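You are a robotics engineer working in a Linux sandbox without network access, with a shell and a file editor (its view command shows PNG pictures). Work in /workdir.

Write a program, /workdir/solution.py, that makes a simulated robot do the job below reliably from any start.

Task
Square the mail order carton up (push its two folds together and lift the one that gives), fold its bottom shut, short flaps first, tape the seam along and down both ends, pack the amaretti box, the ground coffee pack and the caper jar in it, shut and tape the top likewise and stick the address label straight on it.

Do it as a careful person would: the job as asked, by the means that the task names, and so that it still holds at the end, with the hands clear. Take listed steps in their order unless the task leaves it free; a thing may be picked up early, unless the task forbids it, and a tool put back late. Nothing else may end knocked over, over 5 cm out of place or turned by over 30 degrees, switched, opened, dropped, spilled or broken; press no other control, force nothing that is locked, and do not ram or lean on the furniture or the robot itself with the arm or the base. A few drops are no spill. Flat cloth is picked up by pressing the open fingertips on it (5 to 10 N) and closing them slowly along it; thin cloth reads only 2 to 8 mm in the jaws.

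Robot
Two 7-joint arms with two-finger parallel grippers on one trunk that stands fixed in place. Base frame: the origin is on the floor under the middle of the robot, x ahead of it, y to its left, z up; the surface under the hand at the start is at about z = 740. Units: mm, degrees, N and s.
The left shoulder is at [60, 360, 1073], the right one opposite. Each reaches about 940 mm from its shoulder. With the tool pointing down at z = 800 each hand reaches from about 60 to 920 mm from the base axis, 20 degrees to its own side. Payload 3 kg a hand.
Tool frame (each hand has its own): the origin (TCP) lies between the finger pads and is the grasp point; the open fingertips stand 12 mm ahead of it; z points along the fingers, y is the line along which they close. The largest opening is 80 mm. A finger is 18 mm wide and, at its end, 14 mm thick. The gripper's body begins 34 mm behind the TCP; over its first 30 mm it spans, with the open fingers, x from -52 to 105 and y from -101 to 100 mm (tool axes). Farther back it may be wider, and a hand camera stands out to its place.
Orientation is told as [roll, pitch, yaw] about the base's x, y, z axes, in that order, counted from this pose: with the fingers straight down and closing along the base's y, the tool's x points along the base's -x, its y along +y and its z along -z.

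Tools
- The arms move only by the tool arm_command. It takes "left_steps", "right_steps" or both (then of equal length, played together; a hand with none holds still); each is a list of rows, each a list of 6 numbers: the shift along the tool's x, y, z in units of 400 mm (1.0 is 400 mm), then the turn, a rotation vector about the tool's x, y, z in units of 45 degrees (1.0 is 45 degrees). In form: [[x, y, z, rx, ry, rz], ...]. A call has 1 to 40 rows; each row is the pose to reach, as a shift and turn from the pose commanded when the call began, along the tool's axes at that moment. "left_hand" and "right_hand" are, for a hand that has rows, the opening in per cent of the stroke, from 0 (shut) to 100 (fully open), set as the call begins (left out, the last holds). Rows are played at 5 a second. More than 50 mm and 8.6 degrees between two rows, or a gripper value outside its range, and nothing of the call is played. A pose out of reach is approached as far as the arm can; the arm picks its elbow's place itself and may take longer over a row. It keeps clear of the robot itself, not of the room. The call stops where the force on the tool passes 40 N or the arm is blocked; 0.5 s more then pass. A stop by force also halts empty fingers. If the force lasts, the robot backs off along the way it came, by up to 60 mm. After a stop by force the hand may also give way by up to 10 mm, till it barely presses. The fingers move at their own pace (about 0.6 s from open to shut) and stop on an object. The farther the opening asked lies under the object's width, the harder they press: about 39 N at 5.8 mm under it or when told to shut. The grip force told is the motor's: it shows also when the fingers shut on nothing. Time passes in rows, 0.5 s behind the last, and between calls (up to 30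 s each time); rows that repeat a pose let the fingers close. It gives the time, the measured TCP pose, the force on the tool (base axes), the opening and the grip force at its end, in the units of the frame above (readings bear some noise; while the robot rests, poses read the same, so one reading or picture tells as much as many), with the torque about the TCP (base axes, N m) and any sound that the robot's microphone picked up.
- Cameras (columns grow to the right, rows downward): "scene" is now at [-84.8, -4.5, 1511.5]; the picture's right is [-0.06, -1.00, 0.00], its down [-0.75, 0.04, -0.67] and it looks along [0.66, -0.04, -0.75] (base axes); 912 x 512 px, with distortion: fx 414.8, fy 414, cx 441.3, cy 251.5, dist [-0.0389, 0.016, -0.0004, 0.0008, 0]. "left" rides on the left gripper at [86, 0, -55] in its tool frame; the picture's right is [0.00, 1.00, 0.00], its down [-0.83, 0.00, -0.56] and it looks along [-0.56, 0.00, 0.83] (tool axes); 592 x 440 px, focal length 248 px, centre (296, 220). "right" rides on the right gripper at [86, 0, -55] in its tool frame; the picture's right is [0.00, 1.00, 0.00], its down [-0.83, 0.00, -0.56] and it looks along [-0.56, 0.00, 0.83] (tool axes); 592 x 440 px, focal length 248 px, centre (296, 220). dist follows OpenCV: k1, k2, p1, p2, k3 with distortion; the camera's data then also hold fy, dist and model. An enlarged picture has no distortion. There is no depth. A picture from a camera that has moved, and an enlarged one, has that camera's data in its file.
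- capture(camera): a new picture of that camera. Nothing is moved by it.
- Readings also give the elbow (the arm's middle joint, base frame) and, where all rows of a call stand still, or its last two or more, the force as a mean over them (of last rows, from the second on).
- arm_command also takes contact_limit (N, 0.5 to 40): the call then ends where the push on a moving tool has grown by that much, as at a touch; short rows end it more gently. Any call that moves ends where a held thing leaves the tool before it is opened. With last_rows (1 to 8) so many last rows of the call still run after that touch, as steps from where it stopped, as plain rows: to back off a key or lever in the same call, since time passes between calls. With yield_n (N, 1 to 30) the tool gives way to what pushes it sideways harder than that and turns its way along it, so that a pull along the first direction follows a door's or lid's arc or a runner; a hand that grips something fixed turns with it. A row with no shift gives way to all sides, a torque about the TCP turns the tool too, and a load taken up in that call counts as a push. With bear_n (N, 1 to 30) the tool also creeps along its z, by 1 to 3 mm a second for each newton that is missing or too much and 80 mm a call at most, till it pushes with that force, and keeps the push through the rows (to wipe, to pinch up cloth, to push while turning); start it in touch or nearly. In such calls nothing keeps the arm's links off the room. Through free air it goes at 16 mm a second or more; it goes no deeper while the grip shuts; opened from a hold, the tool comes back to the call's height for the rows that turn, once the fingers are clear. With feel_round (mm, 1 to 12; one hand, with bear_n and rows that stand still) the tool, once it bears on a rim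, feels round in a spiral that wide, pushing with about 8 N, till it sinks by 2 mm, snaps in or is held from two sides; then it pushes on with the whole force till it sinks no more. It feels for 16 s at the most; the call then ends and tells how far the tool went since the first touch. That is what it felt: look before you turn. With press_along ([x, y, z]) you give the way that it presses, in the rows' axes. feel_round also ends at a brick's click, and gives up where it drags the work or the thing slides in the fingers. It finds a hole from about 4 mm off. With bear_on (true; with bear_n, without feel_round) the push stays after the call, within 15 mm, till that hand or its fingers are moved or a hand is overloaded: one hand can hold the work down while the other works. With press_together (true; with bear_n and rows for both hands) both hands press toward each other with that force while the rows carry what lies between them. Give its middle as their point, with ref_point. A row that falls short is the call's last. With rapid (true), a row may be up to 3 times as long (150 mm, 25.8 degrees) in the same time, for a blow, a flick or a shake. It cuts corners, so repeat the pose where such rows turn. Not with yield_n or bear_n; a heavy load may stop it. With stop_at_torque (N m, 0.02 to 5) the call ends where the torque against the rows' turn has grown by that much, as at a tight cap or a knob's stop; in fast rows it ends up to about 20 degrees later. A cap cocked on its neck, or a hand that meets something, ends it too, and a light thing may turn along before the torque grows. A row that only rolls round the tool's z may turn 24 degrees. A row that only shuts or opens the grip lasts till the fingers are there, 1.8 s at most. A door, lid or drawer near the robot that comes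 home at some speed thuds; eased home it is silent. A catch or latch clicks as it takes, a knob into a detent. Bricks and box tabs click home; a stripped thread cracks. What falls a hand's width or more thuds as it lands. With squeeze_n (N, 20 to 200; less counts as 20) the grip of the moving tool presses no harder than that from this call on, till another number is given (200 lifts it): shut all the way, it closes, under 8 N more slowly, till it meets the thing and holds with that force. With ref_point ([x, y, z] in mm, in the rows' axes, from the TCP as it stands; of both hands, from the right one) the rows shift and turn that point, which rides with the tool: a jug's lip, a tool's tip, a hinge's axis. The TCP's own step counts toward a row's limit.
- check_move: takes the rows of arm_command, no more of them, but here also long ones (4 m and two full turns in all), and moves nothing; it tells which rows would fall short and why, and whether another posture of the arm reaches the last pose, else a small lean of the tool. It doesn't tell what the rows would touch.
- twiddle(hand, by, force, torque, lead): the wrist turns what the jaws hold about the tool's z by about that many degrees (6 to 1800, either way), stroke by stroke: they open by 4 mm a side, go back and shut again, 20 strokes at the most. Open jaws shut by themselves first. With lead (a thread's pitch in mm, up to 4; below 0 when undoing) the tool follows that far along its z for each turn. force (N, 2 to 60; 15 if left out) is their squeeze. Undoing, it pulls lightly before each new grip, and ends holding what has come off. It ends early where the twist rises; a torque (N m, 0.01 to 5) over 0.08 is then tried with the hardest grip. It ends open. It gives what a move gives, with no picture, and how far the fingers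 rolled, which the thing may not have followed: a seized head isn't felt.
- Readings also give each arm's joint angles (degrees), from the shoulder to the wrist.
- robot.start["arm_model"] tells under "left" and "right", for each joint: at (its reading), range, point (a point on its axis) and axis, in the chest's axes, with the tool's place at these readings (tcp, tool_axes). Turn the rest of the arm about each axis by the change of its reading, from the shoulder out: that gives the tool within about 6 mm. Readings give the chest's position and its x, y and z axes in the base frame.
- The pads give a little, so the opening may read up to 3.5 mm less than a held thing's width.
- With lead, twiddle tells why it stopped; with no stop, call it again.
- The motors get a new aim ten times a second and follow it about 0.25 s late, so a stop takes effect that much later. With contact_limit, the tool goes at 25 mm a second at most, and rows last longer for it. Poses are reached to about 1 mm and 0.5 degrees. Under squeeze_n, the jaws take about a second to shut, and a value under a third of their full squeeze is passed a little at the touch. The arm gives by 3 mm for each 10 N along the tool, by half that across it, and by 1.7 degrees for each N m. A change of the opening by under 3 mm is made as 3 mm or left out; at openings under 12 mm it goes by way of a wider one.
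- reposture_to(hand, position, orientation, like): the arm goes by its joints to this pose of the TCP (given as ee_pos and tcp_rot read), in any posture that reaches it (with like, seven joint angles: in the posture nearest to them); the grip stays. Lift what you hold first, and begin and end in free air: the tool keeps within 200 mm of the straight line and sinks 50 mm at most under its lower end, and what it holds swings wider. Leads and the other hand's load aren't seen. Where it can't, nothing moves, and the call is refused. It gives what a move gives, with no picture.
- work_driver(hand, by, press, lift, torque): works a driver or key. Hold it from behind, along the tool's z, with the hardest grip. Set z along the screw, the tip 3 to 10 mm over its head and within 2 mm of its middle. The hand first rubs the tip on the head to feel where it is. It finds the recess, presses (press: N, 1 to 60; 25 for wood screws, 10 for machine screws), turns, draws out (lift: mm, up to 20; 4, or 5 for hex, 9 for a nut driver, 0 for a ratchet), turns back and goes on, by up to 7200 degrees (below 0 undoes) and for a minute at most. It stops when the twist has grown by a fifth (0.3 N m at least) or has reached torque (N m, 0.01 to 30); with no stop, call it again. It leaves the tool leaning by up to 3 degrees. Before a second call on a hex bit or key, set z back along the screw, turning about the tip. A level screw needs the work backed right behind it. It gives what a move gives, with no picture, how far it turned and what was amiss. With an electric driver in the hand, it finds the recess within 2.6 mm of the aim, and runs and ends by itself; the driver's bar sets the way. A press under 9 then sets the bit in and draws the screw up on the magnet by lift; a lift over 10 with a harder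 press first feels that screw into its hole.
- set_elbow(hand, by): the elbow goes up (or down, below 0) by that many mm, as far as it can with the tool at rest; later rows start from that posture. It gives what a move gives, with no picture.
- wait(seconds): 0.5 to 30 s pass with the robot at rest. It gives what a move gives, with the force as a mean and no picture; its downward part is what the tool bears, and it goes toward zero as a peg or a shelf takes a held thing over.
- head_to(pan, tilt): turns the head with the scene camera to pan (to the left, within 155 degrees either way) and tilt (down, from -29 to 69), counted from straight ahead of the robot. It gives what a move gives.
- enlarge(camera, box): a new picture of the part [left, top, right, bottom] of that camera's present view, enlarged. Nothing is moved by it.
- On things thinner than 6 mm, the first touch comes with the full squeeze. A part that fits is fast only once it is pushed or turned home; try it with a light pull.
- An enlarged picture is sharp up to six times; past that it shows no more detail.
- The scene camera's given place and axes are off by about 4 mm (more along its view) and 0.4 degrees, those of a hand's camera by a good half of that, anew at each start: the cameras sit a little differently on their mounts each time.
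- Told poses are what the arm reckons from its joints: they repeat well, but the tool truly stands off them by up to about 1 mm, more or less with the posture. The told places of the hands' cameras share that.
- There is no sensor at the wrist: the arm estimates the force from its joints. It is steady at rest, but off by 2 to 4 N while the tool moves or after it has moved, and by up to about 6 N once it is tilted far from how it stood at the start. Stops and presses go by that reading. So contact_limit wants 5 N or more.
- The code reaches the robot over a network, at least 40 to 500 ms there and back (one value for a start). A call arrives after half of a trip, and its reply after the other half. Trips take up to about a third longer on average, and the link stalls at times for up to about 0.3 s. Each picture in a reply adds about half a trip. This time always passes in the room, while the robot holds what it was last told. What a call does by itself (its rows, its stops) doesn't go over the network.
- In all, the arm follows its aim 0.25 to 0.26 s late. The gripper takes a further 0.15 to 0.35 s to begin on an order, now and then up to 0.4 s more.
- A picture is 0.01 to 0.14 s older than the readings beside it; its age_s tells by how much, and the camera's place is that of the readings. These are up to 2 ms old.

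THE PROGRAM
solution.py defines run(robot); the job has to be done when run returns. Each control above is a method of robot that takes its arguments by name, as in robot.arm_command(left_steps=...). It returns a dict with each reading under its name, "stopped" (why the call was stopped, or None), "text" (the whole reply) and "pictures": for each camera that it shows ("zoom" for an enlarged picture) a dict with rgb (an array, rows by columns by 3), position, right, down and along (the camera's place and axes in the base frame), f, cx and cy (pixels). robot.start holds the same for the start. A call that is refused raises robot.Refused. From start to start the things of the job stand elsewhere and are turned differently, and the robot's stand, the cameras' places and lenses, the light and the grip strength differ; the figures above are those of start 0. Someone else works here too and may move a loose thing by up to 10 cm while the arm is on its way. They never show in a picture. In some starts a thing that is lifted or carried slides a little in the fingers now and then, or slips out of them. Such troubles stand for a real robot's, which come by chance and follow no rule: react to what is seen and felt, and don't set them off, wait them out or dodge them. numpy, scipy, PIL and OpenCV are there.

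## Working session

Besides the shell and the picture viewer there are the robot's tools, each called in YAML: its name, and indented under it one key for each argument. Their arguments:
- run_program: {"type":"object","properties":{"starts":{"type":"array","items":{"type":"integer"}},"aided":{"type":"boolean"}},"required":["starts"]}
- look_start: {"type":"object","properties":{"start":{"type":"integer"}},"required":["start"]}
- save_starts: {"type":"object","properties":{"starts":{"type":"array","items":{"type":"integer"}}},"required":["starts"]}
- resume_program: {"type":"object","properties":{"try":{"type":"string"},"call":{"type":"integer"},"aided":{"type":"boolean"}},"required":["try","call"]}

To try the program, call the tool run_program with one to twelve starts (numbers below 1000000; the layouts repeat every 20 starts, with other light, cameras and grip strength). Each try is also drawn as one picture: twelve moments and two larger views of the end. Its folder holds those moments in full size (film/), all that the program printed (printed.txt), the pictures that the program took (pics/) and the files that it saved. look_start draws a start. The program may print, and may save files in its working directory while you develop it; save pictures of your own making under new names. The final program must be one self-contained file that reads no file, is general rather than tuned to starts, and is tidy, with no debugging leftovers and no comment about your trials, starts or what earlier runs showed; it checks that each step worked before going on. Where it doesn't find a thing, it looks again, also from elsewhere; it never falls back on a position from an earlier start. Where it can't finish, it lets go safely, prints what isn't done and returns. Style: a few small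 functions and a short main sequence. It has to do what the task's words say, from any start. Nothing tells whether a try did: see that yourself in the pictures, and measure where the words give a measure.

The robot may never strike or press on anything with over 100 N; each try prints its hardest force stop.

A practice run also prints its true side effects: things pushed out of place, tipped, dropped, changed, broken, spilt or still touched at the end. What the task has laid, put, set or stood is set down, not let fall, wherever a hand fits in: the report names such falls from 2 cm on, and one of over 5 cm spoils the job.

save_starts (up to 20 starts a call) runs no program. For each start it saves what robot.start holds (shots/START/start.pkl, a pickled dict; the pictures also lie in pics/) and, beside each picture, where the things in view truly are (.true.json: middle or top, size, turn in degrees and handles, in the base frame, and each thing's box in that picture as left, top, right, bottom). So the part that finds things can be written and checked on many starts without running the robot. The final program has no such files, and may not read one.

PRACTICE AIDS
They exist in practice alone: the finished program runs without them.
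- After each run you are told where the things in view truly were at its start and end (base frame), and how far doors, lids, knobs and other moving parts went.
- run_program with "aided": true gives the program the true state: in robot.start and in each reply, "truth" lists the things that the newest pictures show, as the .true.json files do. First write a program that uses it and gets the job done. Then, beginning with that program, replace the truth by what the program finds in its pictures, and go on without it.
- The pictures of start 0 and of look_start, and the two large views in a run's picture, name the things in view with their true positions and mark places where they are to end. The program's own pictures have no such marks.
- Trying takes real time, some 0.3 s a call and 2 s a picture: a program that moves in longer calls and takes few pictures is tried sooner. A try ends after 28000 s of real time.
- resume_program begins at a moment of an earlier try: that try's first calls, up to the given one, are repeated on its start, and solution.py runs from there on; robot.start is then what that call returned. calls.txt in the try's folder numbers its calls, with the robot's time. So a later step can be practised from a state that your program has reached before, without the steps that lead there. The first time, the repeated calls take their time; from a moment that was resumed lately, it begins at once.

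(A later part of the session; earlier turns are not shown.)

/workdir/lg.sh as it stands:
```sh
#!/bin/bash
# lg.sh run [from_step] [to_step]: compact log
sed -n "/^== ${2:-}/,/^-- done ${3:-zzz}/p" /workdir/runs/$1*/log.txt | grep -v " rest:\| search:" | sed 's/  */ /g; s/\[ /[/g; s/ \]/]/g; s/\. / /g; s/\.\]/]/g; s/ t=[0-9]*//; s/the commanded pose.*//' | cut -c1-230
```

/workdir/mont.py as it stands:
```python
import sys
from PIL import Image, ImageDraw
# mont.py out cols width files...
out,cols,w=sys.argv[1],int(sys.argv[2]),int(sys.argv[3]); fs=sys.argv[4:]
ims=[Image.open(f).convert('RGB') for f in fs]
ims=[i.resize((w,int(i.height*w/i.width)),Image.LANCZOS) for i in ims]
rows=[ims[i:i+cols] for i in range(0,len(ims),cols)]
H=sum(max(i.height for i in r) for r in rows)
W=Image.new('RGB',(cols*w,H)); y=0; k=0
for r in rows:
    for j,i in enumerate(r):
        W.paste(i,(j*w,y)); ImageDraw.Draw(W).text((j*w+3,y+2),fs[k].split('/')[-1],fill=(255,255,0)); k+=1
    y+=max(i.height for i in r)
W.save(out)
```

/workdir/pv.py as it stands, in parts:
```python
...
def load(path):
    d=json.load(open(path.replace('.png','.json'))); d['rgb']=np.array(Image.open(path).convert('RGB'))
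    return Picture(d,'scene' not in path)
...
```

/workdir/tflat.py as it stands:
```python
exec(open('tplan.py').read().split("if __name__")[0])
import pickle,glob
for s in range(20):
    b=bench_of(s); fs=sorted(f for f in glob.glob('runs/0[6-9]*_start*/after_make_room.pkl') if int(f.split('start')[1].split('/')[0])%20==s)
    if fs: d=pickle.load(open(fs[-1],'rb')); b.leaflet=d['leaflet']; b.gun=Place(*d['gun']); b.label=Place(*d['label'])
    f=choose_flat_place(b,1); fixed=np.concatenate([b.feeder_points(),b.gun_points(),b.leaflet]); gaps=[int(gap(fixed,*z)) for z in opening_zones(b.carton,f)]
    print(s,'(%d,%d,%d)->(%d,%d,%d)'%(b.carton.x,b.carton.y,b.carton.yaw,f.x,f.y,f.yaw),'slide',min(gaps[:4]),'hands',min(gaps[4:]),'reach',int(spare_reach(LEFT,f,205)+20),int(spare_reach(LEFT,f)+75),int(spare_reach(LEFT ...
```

```bash
cd /workdir && for s in 16 19 1; do echo "== $s"; sed -n '/^== turn_over/,/TROUBLE/p' runs/072_start$s/log.txt | grep -v " rest:\| search:" | sed 's/  */ /g; s/\[ /[/g; s/ \]/]/g; s/\. / /g; s/\.\]/]/g; s/ t=[0-9]*//' | tail -5 | cut -c1-330; done 2>&1; echo; ./lg.sh 074_start26 turn_over turn_over | cut -c1-260; cat chk3.py
```

```text
== 16
[216] quarter_turn:1203 l p[495.1 -83 922] r[-90 0 38] F[-0.2 3.2 3.6] T[50 19 -34] o39.8 g0 e1296 | r p[585.2 -262.6 922.3] r[90 0 14] F[-1.6 -1.8 0.2] T[7 32 -4] o40.0 g0 e1257 
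[217] quarter_turn:1204 l p[499.1 -90.5 931.9] r[-89 0 38] F[-5.4 10.3 -0.6] T[43 20 -29] o40.0 g0 e1302 | r p[581 -256.1 934.8] r[90 0 14] F[4.2 -10.8 0.6] T[55 52 15] o40.5 g0 e1268 
[218] quarter_turn:1205 l p[574.4 -50.3 867.8] r[27 -76 -90] F[-5.4 15.9 2.6] T[62 46 0] o40.0 g0 e1288 | r p[655.7 -223.1 871.1] r[12 78 -52] F[1.7 -15.8 0.9] T[38 24 -9] o40.5 g1 e1182 
[219] quarter_turn:1205 l p[576.3 -45.1 866.3] r[77 -8 -150] F[-4.5 24.3 2] T[20 30 7] o40.2 g1 e1191 | r p[652.6 -217.7 866.6] r[7 78 -56] F[4.3 -21.9 0.3] T[47 43 54] o40.8 g1 e1178 
!! TROUBLE <run_path>.OutOfReach: a pose is out of reach
== 19
[226] quarter_turn:1202 l p[466.8 -66.2 951.2] r[-90 0 38] F[-1.4 -0.1 -2.4] T[-22 -40 38] o40.0 g0 e1312 | r p[583.4 -302.3 952.7] r[90 0 14] F[-1.3 -0.5 2.2] T[-10 7 -28] o40.0 g0 e1265 
[227] quarter_turn:1203 l p[479.7 -95.4 922.2] r[-90 0 38] F[1.6 0.2 -0.8] T[-18 -30 5] o40.0 g0 e1275 | r p[569.1 -273.3 922.8] r[90 0 14] F[-2.6 -1.8 2.4] T[-15 3 -40] o40.0 g0 e1259 
[228] quarter_turn:1204 l p[483.9 -101.6 930.9] r[-89 0 38] F[-6.1 7.9 -7.2] T[-6 -23 32] o40.5 g1 e1281 | r p[565.4 -267.5 935.5] r[90 0 14] F[2.5 -9.6 3.8] T[13 23 -42] o40.3 g1 e1269 
[229] quarter_turn:1205 l p[502.1 -93.5 956.4] r[-86 17 39] F[-6.7 7.4 -4.9] T[-28 -21 31] o40.3 g1 e1216 | r p[588 -256.9 961.4] r[86 20 14] F[1.8 -9.9 1.6] T[-14 -4 -48] o40.1 g0 e1282 
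!! TROUBLE <run_path>.OutOfReach: a pose is out of reach
== 1
[348] picture right bbf=89 bw=92 fbf=89 ftf=1 lbf=89 lw=87 rbf=91 rtf=0 rw=87 C[491 -214.5 871] yaw 25.2 
 saw carton (492.2 -212.5 25.4) [87 114 93.6] match 0.97
[349] turn_over:1214 l p[352.3 -80.2 1038.9] r[0 -40 -65] F[0.1 0.7 2.7] T[28 8 -7] o80.0 g0 e1398 | r p[507.3 -402.1 1038.2] r[0 -40 115] F[0.1 -0.5 0.6] T[4 -7 -2] o52.2 g0 e1387 
[350] quarter_turn:1202 l p[371 -113.5 956.7] r[-2 -75 -64] F[1 1.2 4] T[37 -1 -20] o40.0 g0 e1364 | r p[488.2 -361.5 938.3] r[1 -82 114] F[0.6 -1.7 -1.7] T[17 2 -18] o40.0 g0 e1304 
!! TROUBLE <run_path>.OutOfReach: a pose is out of reach

== turn_over
[221] picture right bbf=90 btf=1 bw=92 fbf=90 ftf=1 lbf=92 lw=87 rbf=90 rtf=0 rw=87 C[553.5 -164 871] yaw 26.0 
 saw carton (557.5 -165.5 25.5) [0] match 0.96
[222] turn_over:1250 l p[419.2 -34 1038.6] r[0 -40 -64] F[1.9 -0.1 -0.8] T[-13 0 -3] o79.8 g0 e1398 | r p[573 -355.7 1038.9] r[0 -40 116] F[-0.6 1.2 -1.7] T[-9 2 13] o52.1 g0 e1369 
[223] quarter_turn:1231 l p[446.1 -72.3 939.5] r[0 -82 -68] F[2.4 1.3 -0.7] T[-36 7 -7] o39.9 g0 e1361 | r p[546 -317.2 939.3] r[0 -82 112] F[-1.3 3.3 -2.1] T[-9 5 25] o39.9 g0 e1285 
[224] quarter_turn:1232 l p[457 -99.9 909.9] r[0 -82 -67] F[-0.1 1.1 0.5] T[-16 10 24] o39.9 g0 e1336 | r p[534.7 -289.3 909.7] r[0 -82 112] F[-1.2 1.4 -2.1] T[3 -11 10] o39.9 g0 e1280 
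[225] quarter_turn:1233 l p[463.5 -108.4 919.4] r[-1 -82 -66] F[2.1 9.7 -1.5] T[-38 18 3] o40.7 g1 e1338 | r p[529.9 -281.3 920.9] r[1 -82 112] F[-1.1 -6.9 -2.6] T[8 1 47] o40.7 g1 e1289 
[226] quarter_turn:1234 l p[599.3 -58.6 930.3] r[-89 0 7] F[-1 12.2 -4.5] T[5 9 19] o40.7 g2 e1285 | r p[645.9 -236.2 936] r[90 0 22] F[0.3 -10.3 1.1] T[36 15 0] o40.7 g1 e1208 
[227] quarter_turn:1236 l p[595.8 -59.8 926.2] r[-91 0 6] F[2.2 0.1 -0.2] T[-25 2 9] o39.9 g0 e1280 | r p[648 -244.6 923.9] r[90 0 23] F[-3.4 0.9 -3.9] T[18 5 -7] o39.9 g0 e1198 
[228] quarter_turn:1237 l p[588.3 -22.3 951.9] r[-90 0 7] F[3.2 -1.4 -1.4] T[-31 -4 4] o39.9 g0 e1306 | r p[657.1 -277.4 952] r[90 0 23] F[-1.9 1.1 -2.5] T[-4 10 6] o39.9 g0 e1203 
[229] quarter_turn:1231 l p[501.3 -46 952.2] r[-90 0 27] F[3.1 1 0.6] T[-10 -2 -5] o39.9 g0 e1351 | r p[569.5 -301.2 952.1] r[90 0 3] F[-2.9 2.7 -3.6] T[16 -4 2] o39.9 g0 e1299 
[230] quarter_turn:1232 l p[508.8 -75.2 922] r[-90 0 27] F[1.4 2.9 0] T[-6 -1 2] o39.9 g0 e1328 | r p[561.6 -272.2 921.7] r[90 0 3] F[-3 0.6 -3] T[2 -14 -4] o39.9 g0 e1289 
[231] quarter_turn:1233 l p[512 -84.1 930.4] r[-89 0 27] F[-0.2 9.7 -3.5] T[1 15 -12] o40.7 g2 e1331 | r p[558.7 -262.6 934.5] r[90 0 3] F[-0.2 -5.8 -2] T[37 0 -1] o40.3 g1 e1298 
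[232] quarter_turn:1234 l p[592.2 -67.8 864.8] r[-2 78 103] F[-5.3 14.3 -0.5] T[-35 0 -35] o40.7 g1 e1275 | r p[641.6 -244.9 862.7] r[2 78 -74] F[4.9 -8.9 -2.7] T[-4 -1 -6] o40.7 g1 e1216 
[233] quarter_turn:1236 l p[590.6 -59.6 855.5] r[-2 78 103] F[2.4 0.5 0.1] T[-16 13 -6] o39.9 g0 e1272 | r p[638.9 -242.4 850.8] r[-1 78 -76] F[-0.3 0.8 -1.8] T[0 -7 31] o39.9 g0 e1207 
[234] quarter_turn:1237 l p[580.7 -24.4 880.2] r[3 78 108] F[2.6 -0.5 0.1] T[-14 19 -7] o39.9 g0 e1299 | r p[649.6 -280.5 880.5] r[0 78 -75] F[-1.1 3.1 -3.9] T[0 -3 23] o39.9 g0 e1215 
[235] turn_over:1259 l p[536.4 2.4 969.3] r[3 78 108] F[1.7 1.2 -0.2] T[-26 -1 12] o39.9 g0 e1363 | r p[624.4 -326.6 969.5] r[0 78 -75] F[-0.8 3.2 -3.4] T[6 6 20] o39.9 g0 e1270 
[236] turn_over:1260 l p[490.8 52.6 1040.3] r[0 0 15] F[0.4 -0.2 -0.8] T[9 -3 2] o39.9 g0 e1390 | r p[609.8 -392.4 1040.4] r[0 0 15] F[1.1 1.6 -0.1] T[-30 7 4] o39.9 g0 e1385 
[238] rest-REPOSTURE:475 l p[449.8 420.1 1099.9] r[0 0 0] F[0.4 -0.4 0.1] T[5 4 -10] o39.9 g0 e1388 [1 -29 -9 143 -5 66 -4] 
[240] picture right btf=1 bw=92 ftf=1 ltf=0 lw=87 rtf=0 rw=87 C[548 -167 797] yaw 13.4 
 saw carton (550.0 -169.0 14.4) [180] match 0.96
-- done turn_over at call 240
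import json,re,glob,sys,collections
d=json.load(open(glob.glob('runs/%s*/chk.json'%sys.argv[1])[0])); R=collections.defaultdict(dict)
for k,v in d.items():
    n,a,b,c=k.split(); o=R[int(a),int(b)].setdefault(int(c),[])
    if not v.startswith('every'):
        m=re.search(r'(\w+) hand would fall short: row (\d+).*?\(row \d+: (.*?); short by (\d+)',v)
        o.append('%s.%s%s%s%s'%(n.replace('ape',''),m[1][0],m[2],'S' if 'stretch' in m[3] else 'J' if 'joint' in m[3] else 'C',m[4]) if m else n+v[:50])
for k,r in R.items(): print(k,' | '.join('%d: %s'%(y,' '.join(o) or 'ok') for y,o in r.items()))
```

```bash
cd /workdir && python3 chk3.py 071 | cut -c1-400
```

```text
(490, 20) -140: t187.r11C78 t112.r10J21 label.r6J29 | -170: t187.r11C75 t112.r10J8 label.r6J26 | -200: t187.r11C57 t112.r11C61 label.r6J22 | -230: t187.r11C25 t112.r12C42 label.r6J19
(490, 26) -140: t187.r11C45 label.r6J25 | -170: turn.l2J29 label.r6J22 | -200: turn.l2J37 label.r6J18 | -230: shortN.l2C62 turn.l2J38 label.r6J15
(490, 32) -140: turn.l2J45 label.r6J21 | -170: shortN.l2C44 turn.l2J43 label.r6J17 | -200: shortN.l2C82 turn.l2J45 label.r6J163 | -230: shortN.l2C111 turn.l2J42 label.r6J10
(520, 20) -110: t187.r11J75 t112.r11J87 label.r6J34 | -140: t187.r11C61 label.r6J31 | -170: t187.r11C49 label.r6J27 | -200: t187.r11C6 label.r6J201
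(520, 26) -110: t187.r11C20 label.r6J185 | -140: label.r6J180 | -170: label.r6J23 | -200: shortN.l2C35 turn.l2J23 label.r6J20
(520, 32) -110: turn.l2J37 label.r6J179 | -140: shortN.l2C21 turn.l2J41 label.r6J23 | -170: shortN.l2C65 turn.l2J42 label.r6J18 | -200: shortN.l2C95 turn.l2J43 label.r6J15
(550, 20) -110: t187.r11J42 label.r6J35 | -140: t187.r11C28 label.r6J32 | -170: label.r6J184 | -200: label.r6J26
(550, 26) -110: label.r6J31 | -140: label.r6J28 | -170: shortN.l2C14 label.r6J179 | -200: shortN.l2C51 label.r6J21
(550, 32) -110: shortN.l2C16 t187.r2S20 label.r6J27 | -140: shortN.l2C45 t187.r2S29 turn.l2J33 label.r6J23 | -170: shortN.l2C79 t187.r2S42 turn.l2J38 label.r6J20 | -200: shortN.l2C106 t187.r2S62 t112.r2S11 turn.l2J39 label.r6J17
(580, 14) -110: t187.r11J54 t112.r11J38 label.r6J42 | -140: t187.r11J49 t112.r11J10 label.r6J38 | -170: shortM.l2S12 t187.r11J29 label.r6J35
(580, 20) -110: label.r6J37 | -140: label.r6J34 | -170: label.r6J31
(580, 26) -110: shortN.r1S4 t187.r2S21 label.r6J33 | -140: shortN.l2C10 t187.r2S31 label.r6J30 | -170: shortN.l2C32 t187.r2S49 t112.r2S11 label.r6J26
(610, 10) -80: shortM.l2S6 t187.r11J31 label.r6J50 | -110: shortM.l2S30 t187.r11J37 label.r6J46 | -140: shortM.l2S56 t187.r11J38 label.r6J43
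(610, 16) -80: shortN.r1S11 label.r6J46 | -110: shortN.r1S7 label.r6J42 | -140: shortM.l2S20 label.r6J39
(610, 22) -80: shortN.r1S31 t187.r2S40 t112.r2S20 label.r6J41 | -110: shortN.r1S25 t187.r2S47 t112.r2S22 label.r6J38 | -140: shortN.r1S20 t187.r2S62 t112.r2S32 label.r6J34
```

```bash
cd /workdir && cat tslip.py; python3 tslip.py 'runs/0[67]*' | cut -c1-260
```

```text
import sys,re,json,os,glob
for f in sorted(glob.glob(sys.argv[1]+'/log.txt')):
    d=os.path.dirname(f); L=open(f).read().split('\n')
    T=json.load(open(d+'/truth.json')) if os.path.exists(d+'/truth.json') else {}
    for i,l in enumerate(L):
        if 'left the tool' in l and 'TROUBLE' in l:
            m=next(m for k in L[i::-1] if (m:=re.match(r'\[(\d+)\] (\w+):\d+ t=(\d+) (\w) p(\[.*?\])',k)))
            n=int(m[1]); o=''
            for name in ['red tape gun','amaretti box','ground coffee pack','caper jar']:
                a=[T[k][name] for k in T if int(k)<n and name in T[k]]; b=[T[k][name] for k in T if int(k)>n and name in T[k]]
                if a and b and max(abs(x-y) for x,y in zip(a[-1]['centre'],b[0]['centre']))>2: o+=' %s %s y%d -> %s y%d tilt %d'%(name[:6],a[-1]['centre'],a[-1]['yaw'],b[0]['centre'],b[0]['yaw'],b[0]['tilt'])
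            print(d[5:],n,m[2],m[4],re.sub(' +',' ',m[5]),o)
062_start2 469 rest r [ 449.6 -559.2 1099.8] 
065_start4 266 pack_good l [446.5 18.3 969.4]  amaret [457.0, 160.0, 765.0] y0 -> [452.0, 35.0, 765.0] y-119 tilt 0
066_start5 20 make_room l [510.5 328.1 786.6] 
069_start8 140 run_tape r [ 791.8 -191.6 1102.4] 
072_start15 147 using_gun r [ 644. -738.5 828.5]  red ta [682.0, -715.0, 769.0] y7 -> [674.0, -725.0, 769.0] y18 tilt 0
072_start15 174 using_gun r [ 643.8 -753.9 830. ]  red ta [674.0, -724.0, 769.0] y19 -> [677.0, -737.0, 769.0] y23 tilt 0
073_start38 379 using_gun r [ 654.4 -652.3 829. ]  red ta [697.0, -635.0, 769.0] y0 -> [690.0, -660.0, 769.0] y10 tilt 0
074_start28 371 using_gun r [ 714.5 -638.9 939.1]  red ta [753.0, -615.0, 769.0] y10 -> [734.0, -678.0, 767.0] y39 tilt 176
```

```bash
cd /workdir && python3 mont.py v/m.png 2 700 runs/074_start28/p372_scene.png runs/074_start28/p392_right.png; ls runs/074_start28/ | tail -30
```

```text
p396_right.json
p396_right.png
p398_right.json
p398_right.png
p400_right.json
p400_right.png
p401_scene.json
p401_scene.png
p409_right.json
p409_right.png
p419_right.json
p419_right.png
p421_right.json
p421_right.png
p423_right.json
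p423_right.png
p425_right.json
p425_right.png
p427_right.json
p427_right.png
p429_right.json
p429_right.png
p430_scene.json
p430_scene.png
p437_scene.json
p437_scene.png
pics
printed.txt
solution.py
truth.json
```

View /workdir/v/m.png

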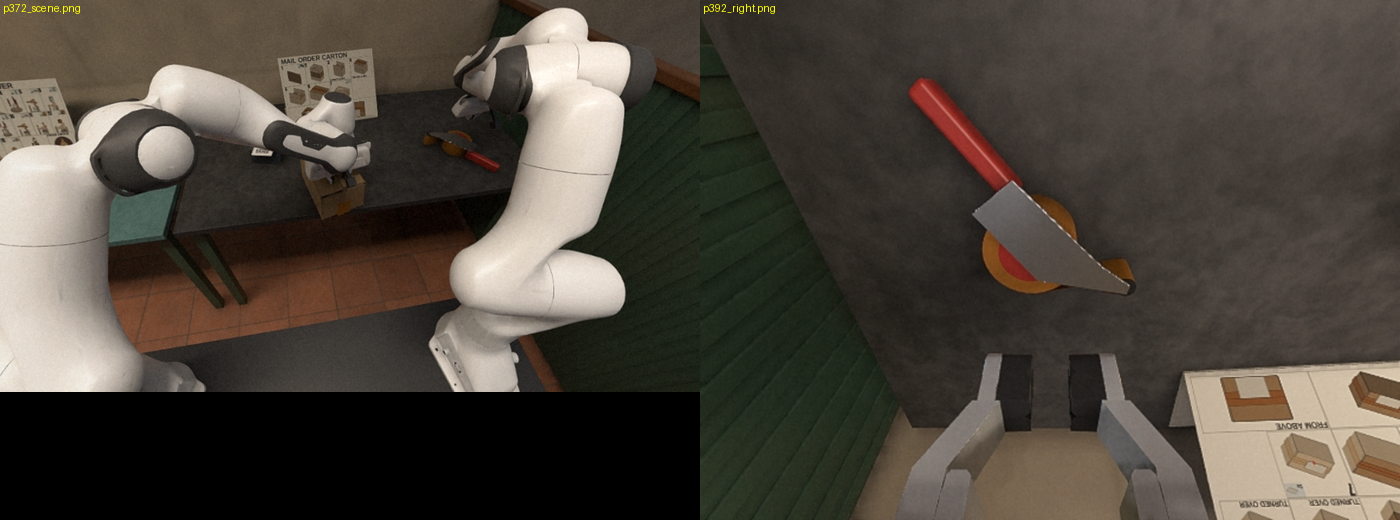

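```bash
cd /workdir && ls runs/069_start8/*.png | tail -12; ls runs/062_start2/*.png | tail -5; grep -n "left the tool" runs/062_start2/log.txt | cut -c1-250 | head -3; ls runs/069_start8/film | tail -4
```

```text
runs/069_start8/p163_right.png
runs/069_start8/p166_right.png
runs/069_start8/p168_right.png
runs/069_start8/p169_scene.png
runs/069_start8/p178_right.png
runs/069_start8/p188_right.png
runs/069_start8/p190_right.png
runs/069_start8/p192_right.png
runs/069_start8/p195_right.png
runs/069_start8/p197_right.png
runs/069_start8/p198_scene.png
runs/069_start8/p206_scene.png
runs/062_start2/p494_right.png
runs/062_start2/p496_right.png
runs/062_start2/p498_right.png
runs/062_start2/p499_scene.png
runs/062_start2/p506_scene.png
565:!! TROUBLE <run_path>.Trouble: the arm was stopped: stopped in row 12 (right hand): the held thing left the tool; the commanded pose is now the measured one
08_282s.png
09_320s.png
10_398s.png
11_455s.png
```

```bash
cd /workdir && python3 mont.py v/m.png 2 700 runs/069_start8/p206_scene.png runs/069_start8/film/11_455s.png runs/062_start2/p506_scene.png runs/069_start8/p188_right.png; sed -n 556,566p runs/062_start2/log.txt | cut -c1-200; python3 - <<E
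import json
for r in ('069_start8','062_start2'):
    T=json.load(open('runs/%s/truth.json'%r))
    L=[(k,T[k]['red tape gun']['centre'],T[k]['red tape gun']['yaw'],T[k]['red tape gun']['tilt']) for k in T if 'red tape gun' in T[k]]
    print(r,L[0],L[-3:])
E
```

```text
[461] run_tape:1030 t=1076 r p[ 864.8 -489.3  828.1] r[  0 -18   3] F[ 2.2 -0.5 -4.5] T[-12  51  11] o22.0 g33 e1164  
[462] run_tape:1031 t=1078 r p[ 864.7 -488.1 1028.1] r[  0 -18   3] F[ 1.8 -0.4 -2.8] T[-17  61   5] o22.0 g33 e1242  
[463] run_tape:1032 t=1082 r p[ 748.1 -399.9 1086.5] r[ 46  20 -31] F[1.8 0.  0.9] T[-39  22   1] o0.0 g25 e1317  
[464] tape_seam:1076 t=1085 r p[ 748.3 -550.1 1206.4] r[ 46  20 -31] F[3.2 0.6 0.2] T[-29  26  12] o0.0 g25 e1252  
[465] return_gun:988 t=1089 r p[ 866.5 -489.4  798.1] r[  0 -18   3] F[1.4 0.  1.6] T[-7 22  8] o0.0 g24 e1143  
[466] return_gun:989 t=1091 r p[ 865.7 -489.6  768.4] r[  0 -18   3] F[1.5 0.5 2.1] T[-18  24   6] o0.0 g24 e1122  
[467] return_gun:990 t=1094 r p[ 865.7 -489.6  768.5] r[  0 -18   3] F[1.5 0.5 2.1] T[-18  24   6] o52.0 g0 e1122  
[468] return_gun:991 t=1095 r p[ 865.4 -489.6  828.9] r[  0 -18   3] F[1.2 1.4 2. ] T[-26  18   9] o52.0 g0 e1164  
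[469] rest:445 t=1100 r p[ 449.6 -559.2 1099.8] r[0 0 0] F[ 2.7 -0.2  1.3] T[-7 38  0] o52.0 g0 e1397 [-27 -20   0 136   0  64 -27] 
!! TROUBLE <run_path>.Trouble: the arm was stopped: stopped in row 12 (right hand): the held thing left the tool; the commanded pose is now the measured one
[470] picture scene bbf=90 btf=90 bw=92 fbf=90 ftf=90 lbf=89 ltf=89 lw=87 rbf=89 rtf=89 I[622.0, -106.0, 748.0] 4.0 
069_start8 ('133', [752.0, -619.0, 769.0], 11.0, 0) [('133', [752.0, -619.0, 769.0], 11.0, 0), ('137', [752.0, -618.0, 769.0], 10.0, 0)]
062_start2 ('162', [904.0, -475.0, 769.0], 3.0, 0) [('187', [904.0, -474.0, 769.0], 3.0, 0), ('381', [904.0, -471.0, 769.0], 3.0, 0), ('460', [905.0, -469.0, 769.0], 4.0, 0)]
```

View /workdir/v/m.png

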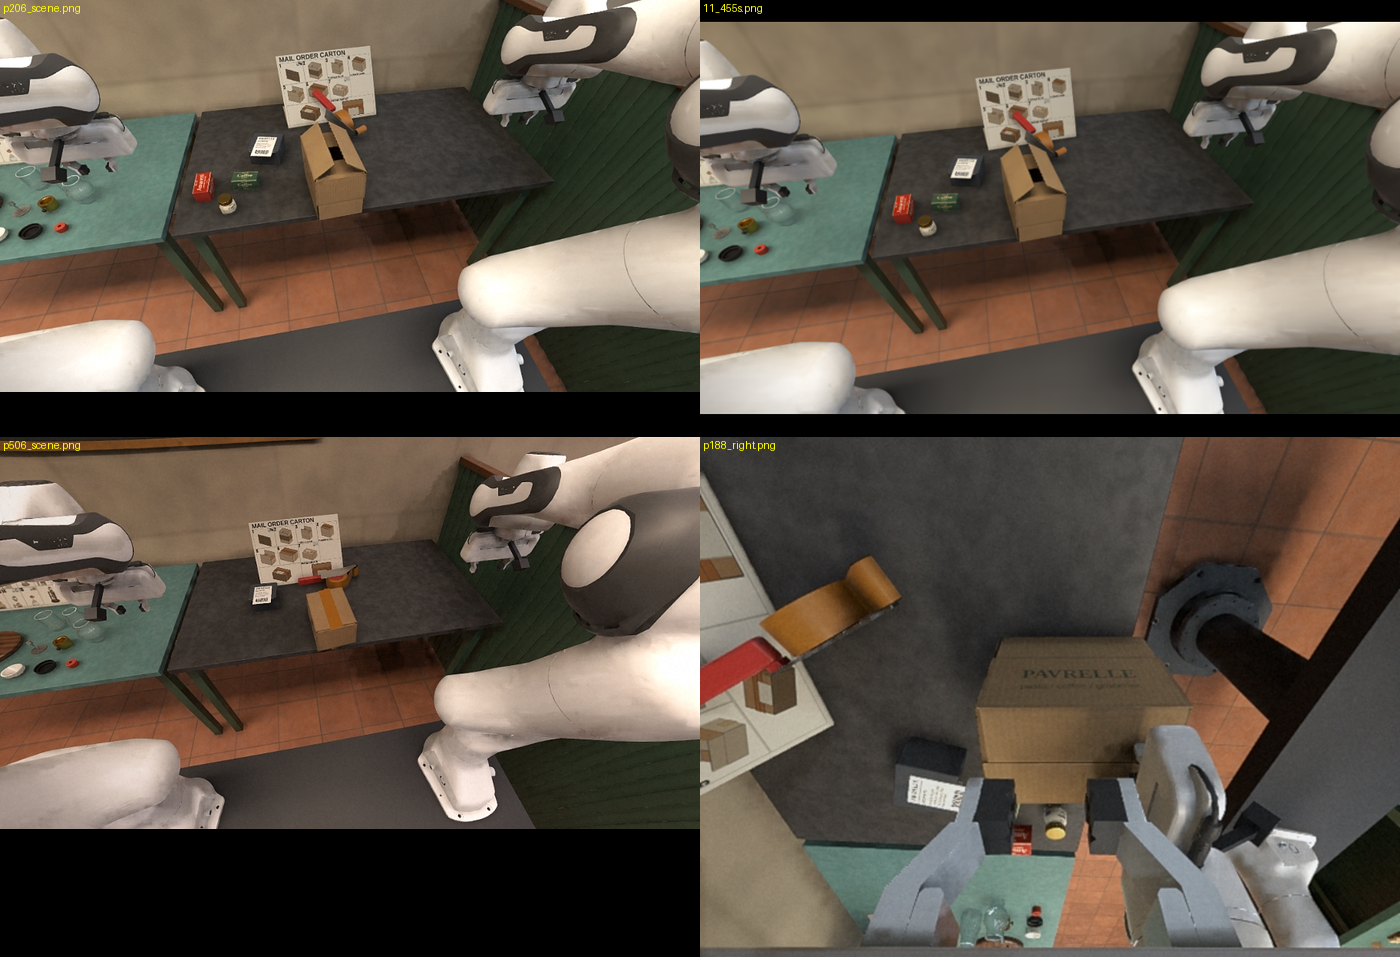

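```bash
cd /workdir && ./lg.sh 074_start24 stand_carton_up | head -8 | cut -c1-220; echo; ./lg.sh 074_start28 fold_short fold_short | head -12 | cut -c1-220;  ./lg.sh 074_start28 fold_top fold_top | head -8 | cut -c1-220; python3 tflat.py | cut -c1-150
```

```text
== stand_carton_up
[75] picture right bbf=0 btf=0 bw=146 fbf=0 ftf=0 lbf=0 ltf=0 lw=33 I[454.0, -161.0, 818.0] -85.0 
 saw carton (508.3 -217.3 94.8) [36.5] match 0.99
[77] stand_carton_up:869 l p[352.8 -236.1 931] r[44 0 -85] F[-0.1 0.3 -0.1] T[-8 -6 12] o47.9 g0 e1252 
!! TROUBLE <run_path>.OutOfReach: a pose is out of reach
[78] picture scene bbf=0 btf=0 bw=146 fbf=0 ftf=0 lbf=0 ltf=0 lw=33 I[454.0, -161.0, 818.0] -85.0 
[79] let_go:482 l p[352.8 -236.1 931] r[44 0 -85] F[-0.5 0.5 0.2] T[-3 -10 8] o60.0 g0 e1252 
[80] let_go:483 l p[351.8 -235.8 932.1] r[44 0 -85] F[-0.2 0.9 -0.6] T[0 1 -4] o60.0 g0 e1253 

== fold_short_bottom_flaps
[93] picture right bbf=-2 btf=0 bw=99 fbf=0 ftf=1 lbf=0 lw=80 rbf=0 rtf=0 rw=80 C[614.5 -111.5 871] yaw 18.4 
 saw carton (617.0 -111.2 18.1) [81.8 -1.2 -3.1] match 0.92
[94] stroke_short_flaps:947 l p[437.9 -143.1 1045.2] r[0 -18 -72] F[-1.1 1.5 -0.8] T[-8 -19 8] o80.0 g0 e1374 | r p[792.9 -62.2 1037.9] r[0 -18 108] F[-0.9 -0.9 2.1] T[2 -8 -4] o80.0 g0 e1152 
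!! TROUBLE <run_path>.OutOfReach: a pose is out of reach
[95] picture scene bbf=-2 bw=99 fbf=0 lbf=0 ltf=-1 lw=80 rbf=0 rtf=0 rw=80 C[614.5 -111.5 871] yaw 18.4 
[96] let_go:482 l p[437.9 -143.1 1045.4] r[0 -18 -72] F[-1.3 1.2 -0.8] T[-5 -21 11] o80.0 g0 e1374 
[97] let_go:483 l p[435.8 -134.9 1079] r[0 -18 -72] F[-1.1 -0.5 -2.6] T[-3 -11 -7] o80.0 g0 e1381 
[98] let_go:482 r p[792.5 -62.3 1038.2] r[0 -18 108] F[-0.6 -0.8 1.7] T[4 -10 -6] o80.0 g0 e1158 
[99] let_go:483 r p[792.5 -62.3 1038.2] r[0 -18 108] F[-0.7 -0.7 1.8] T[3 -10 -6] o80.0 g0 e1158 
[102] rest-REPOSTURE:475 r p[449.3 -560.4 1099.9] r[0 0 0] F[-1.5 -0.7 2.8] T[4 -16 1] o80.0 g0 e1392 [2 -23 -26 136 -11 65 -18] 
[104] picture right bbf=-2 btf=0 bw=99 fbf=0 ftf=1 lbf=0 lw=80 rbf=0 rtf=0 rw=80 C[614.5 -111.5 871] yaw 18.4 
== fold_top
[331] picture right bbf=90 btf=-52 bw=92 fbf=90 ftf=-52 lbf=89 ltf=0 lw=87 rtf=-1 rw=87 C[619 -111 797] yaw 12.9 
 saw carton (621.5 -109.5 13.1) [92.1 -2.4 -59.8] match 0.98
[332] stroke_short_flaps:947 l p[439.5 -143.4 964.8] r[0 -18 -77] F[0.2 -0.4 -0.8] T[-2 8 -8] o79.4 g0 e1357 | r p[802.9 -76 965] r[0 -18 103] F[-1.6 -1.1 2.8] T[2 -7 -2] o80.0 g0 e1179 
[333] stroke_short_flaps:948 l p[439 -143.2 902.5] r[0 -18 -77] F[-0.5 -0.3 -0.5] T[10 1 4] o79.4 g0 e1336 | r p[802.5 -75.9 902.8] r[0 -18 103] F[-0.5 -0.5 2.7] T[-2 -1 -14] o80.0 g0 e1164 
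[334] stroke_short_flaps:950 l p[504.6 -129.7 852.9] r[1 -18 -77] F[-1.5 -1 7.5] T[36 -39 -7] o79.4 g0 e1298 | r p[739.5 -91.2 851.3] r[0 -18 103] F[0.1 -0.6 8.2] T[-24 26 8] o80.0 g0 e1227 
[335] stroke_short_flaps:951 l p[504.9 -128.9 884.9] r[0 -18 -76] F[-0.3 0.5 -0.6] T[1 4 7] o79.4 g0 e1312 | r p[738.6 -90.5 889.5] r[0 -18 103] F[-1.3 -1.6 0.9] T[27 -17 -7] o80.0 g0 e1246 
[336] stroke_short_flaps:952 l p[446.9 8.2 988.9] r[0 -18 -77] F[-0.4 -0.1 -0.4] T[-10 -34 12] o79.4 g0 e1393 | r p[796.2 -228.1 988.8] r[0 -18 103] F[-1.6 0 2.9] T[-20 -2 -12] o80.0 g0 e1245 
0 (572,-210,33)->(540,-255,75) slide 31 hands 24 reach 118 69 100 front 90 wrist 21
1 (551,-433,113)->(555,-300,60) slide 42 hands 28 reach 27 25 70 front 160 wrist 74
2 (672,-243,71)->(630,-210,90) slide 37 hands 36 reach 118 43 63 front 30 wrist 99
3 (560,-202,113)->(560,-202,113) slide 27 hands 57 reach 232 97 70 front 115 wrist 59
4 (610,-268,109)->(525,-255,80) slide 14 hands 0 reach 145 78 101 front 75 wrist 0
5 (562,-160,60)->(540,-75,110) slide 32 hands 23 reach 318 202 190 front 90 wrist 31
6 (596,-286,73)->(555,-225,95) slide 26 hands 55 reach 184 83 86 front 75 wrist 25
7 (624,-275,75)->(570,-285,85) slide 27 hands 30 reach 107 27 44 front 25 wrist 40
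8 (663,-272,95)->(615,-210,90) slide 91 hands 64 reach 130 54 72 front 25 wrist 84
9 (560,-210,90)->(560,-210,90) slide 94 hands 31 reach 175 91 104 front 115 wrist 29
10 (498,-106,96)->(555,-210,100) slide 26 hands 31 reach 206 95 90 front 165 wrist 29
11 (732,-413,64)->(630,-210,90) slide 28 hands 101 reach 118 43 63 front 35 wrist 99
12 (715,-290,81)->(570,-225,85) slide 29 hands 29 reach 144 73 94 front 65 wrist 40
13 (726,-211,85)->(570,-210,90) slide 39 hands 25 reach 167 85 99 front 65 wrist 39
14 (612,-246,98)->(555,-300,65) slide 38 hands 29 reach 44 25 66 front 95 wrist 59
15 (635,-303,79)->(585,-255,90) slide 33 hands 43 reach 128 41 53 front 30 wrist 54
16 (535,-258,86)->(570,-225,95) slide 83 hands 25 reach 172 73 78 front 165 wrist 40
17 (589,-297,109)->(525,-255,100) slide 21 hands 0 reach 199 78 67 front 20 wrist 0
18 (610,-284,88)->(570,-270,90) slide 26 hands 46 reach 131 39 49 front 25 wrist 39
19 (554,-284,77)->(555,-285,95) slide 36 hands 29 reach 145 36 35 front 65 wrist 25
```

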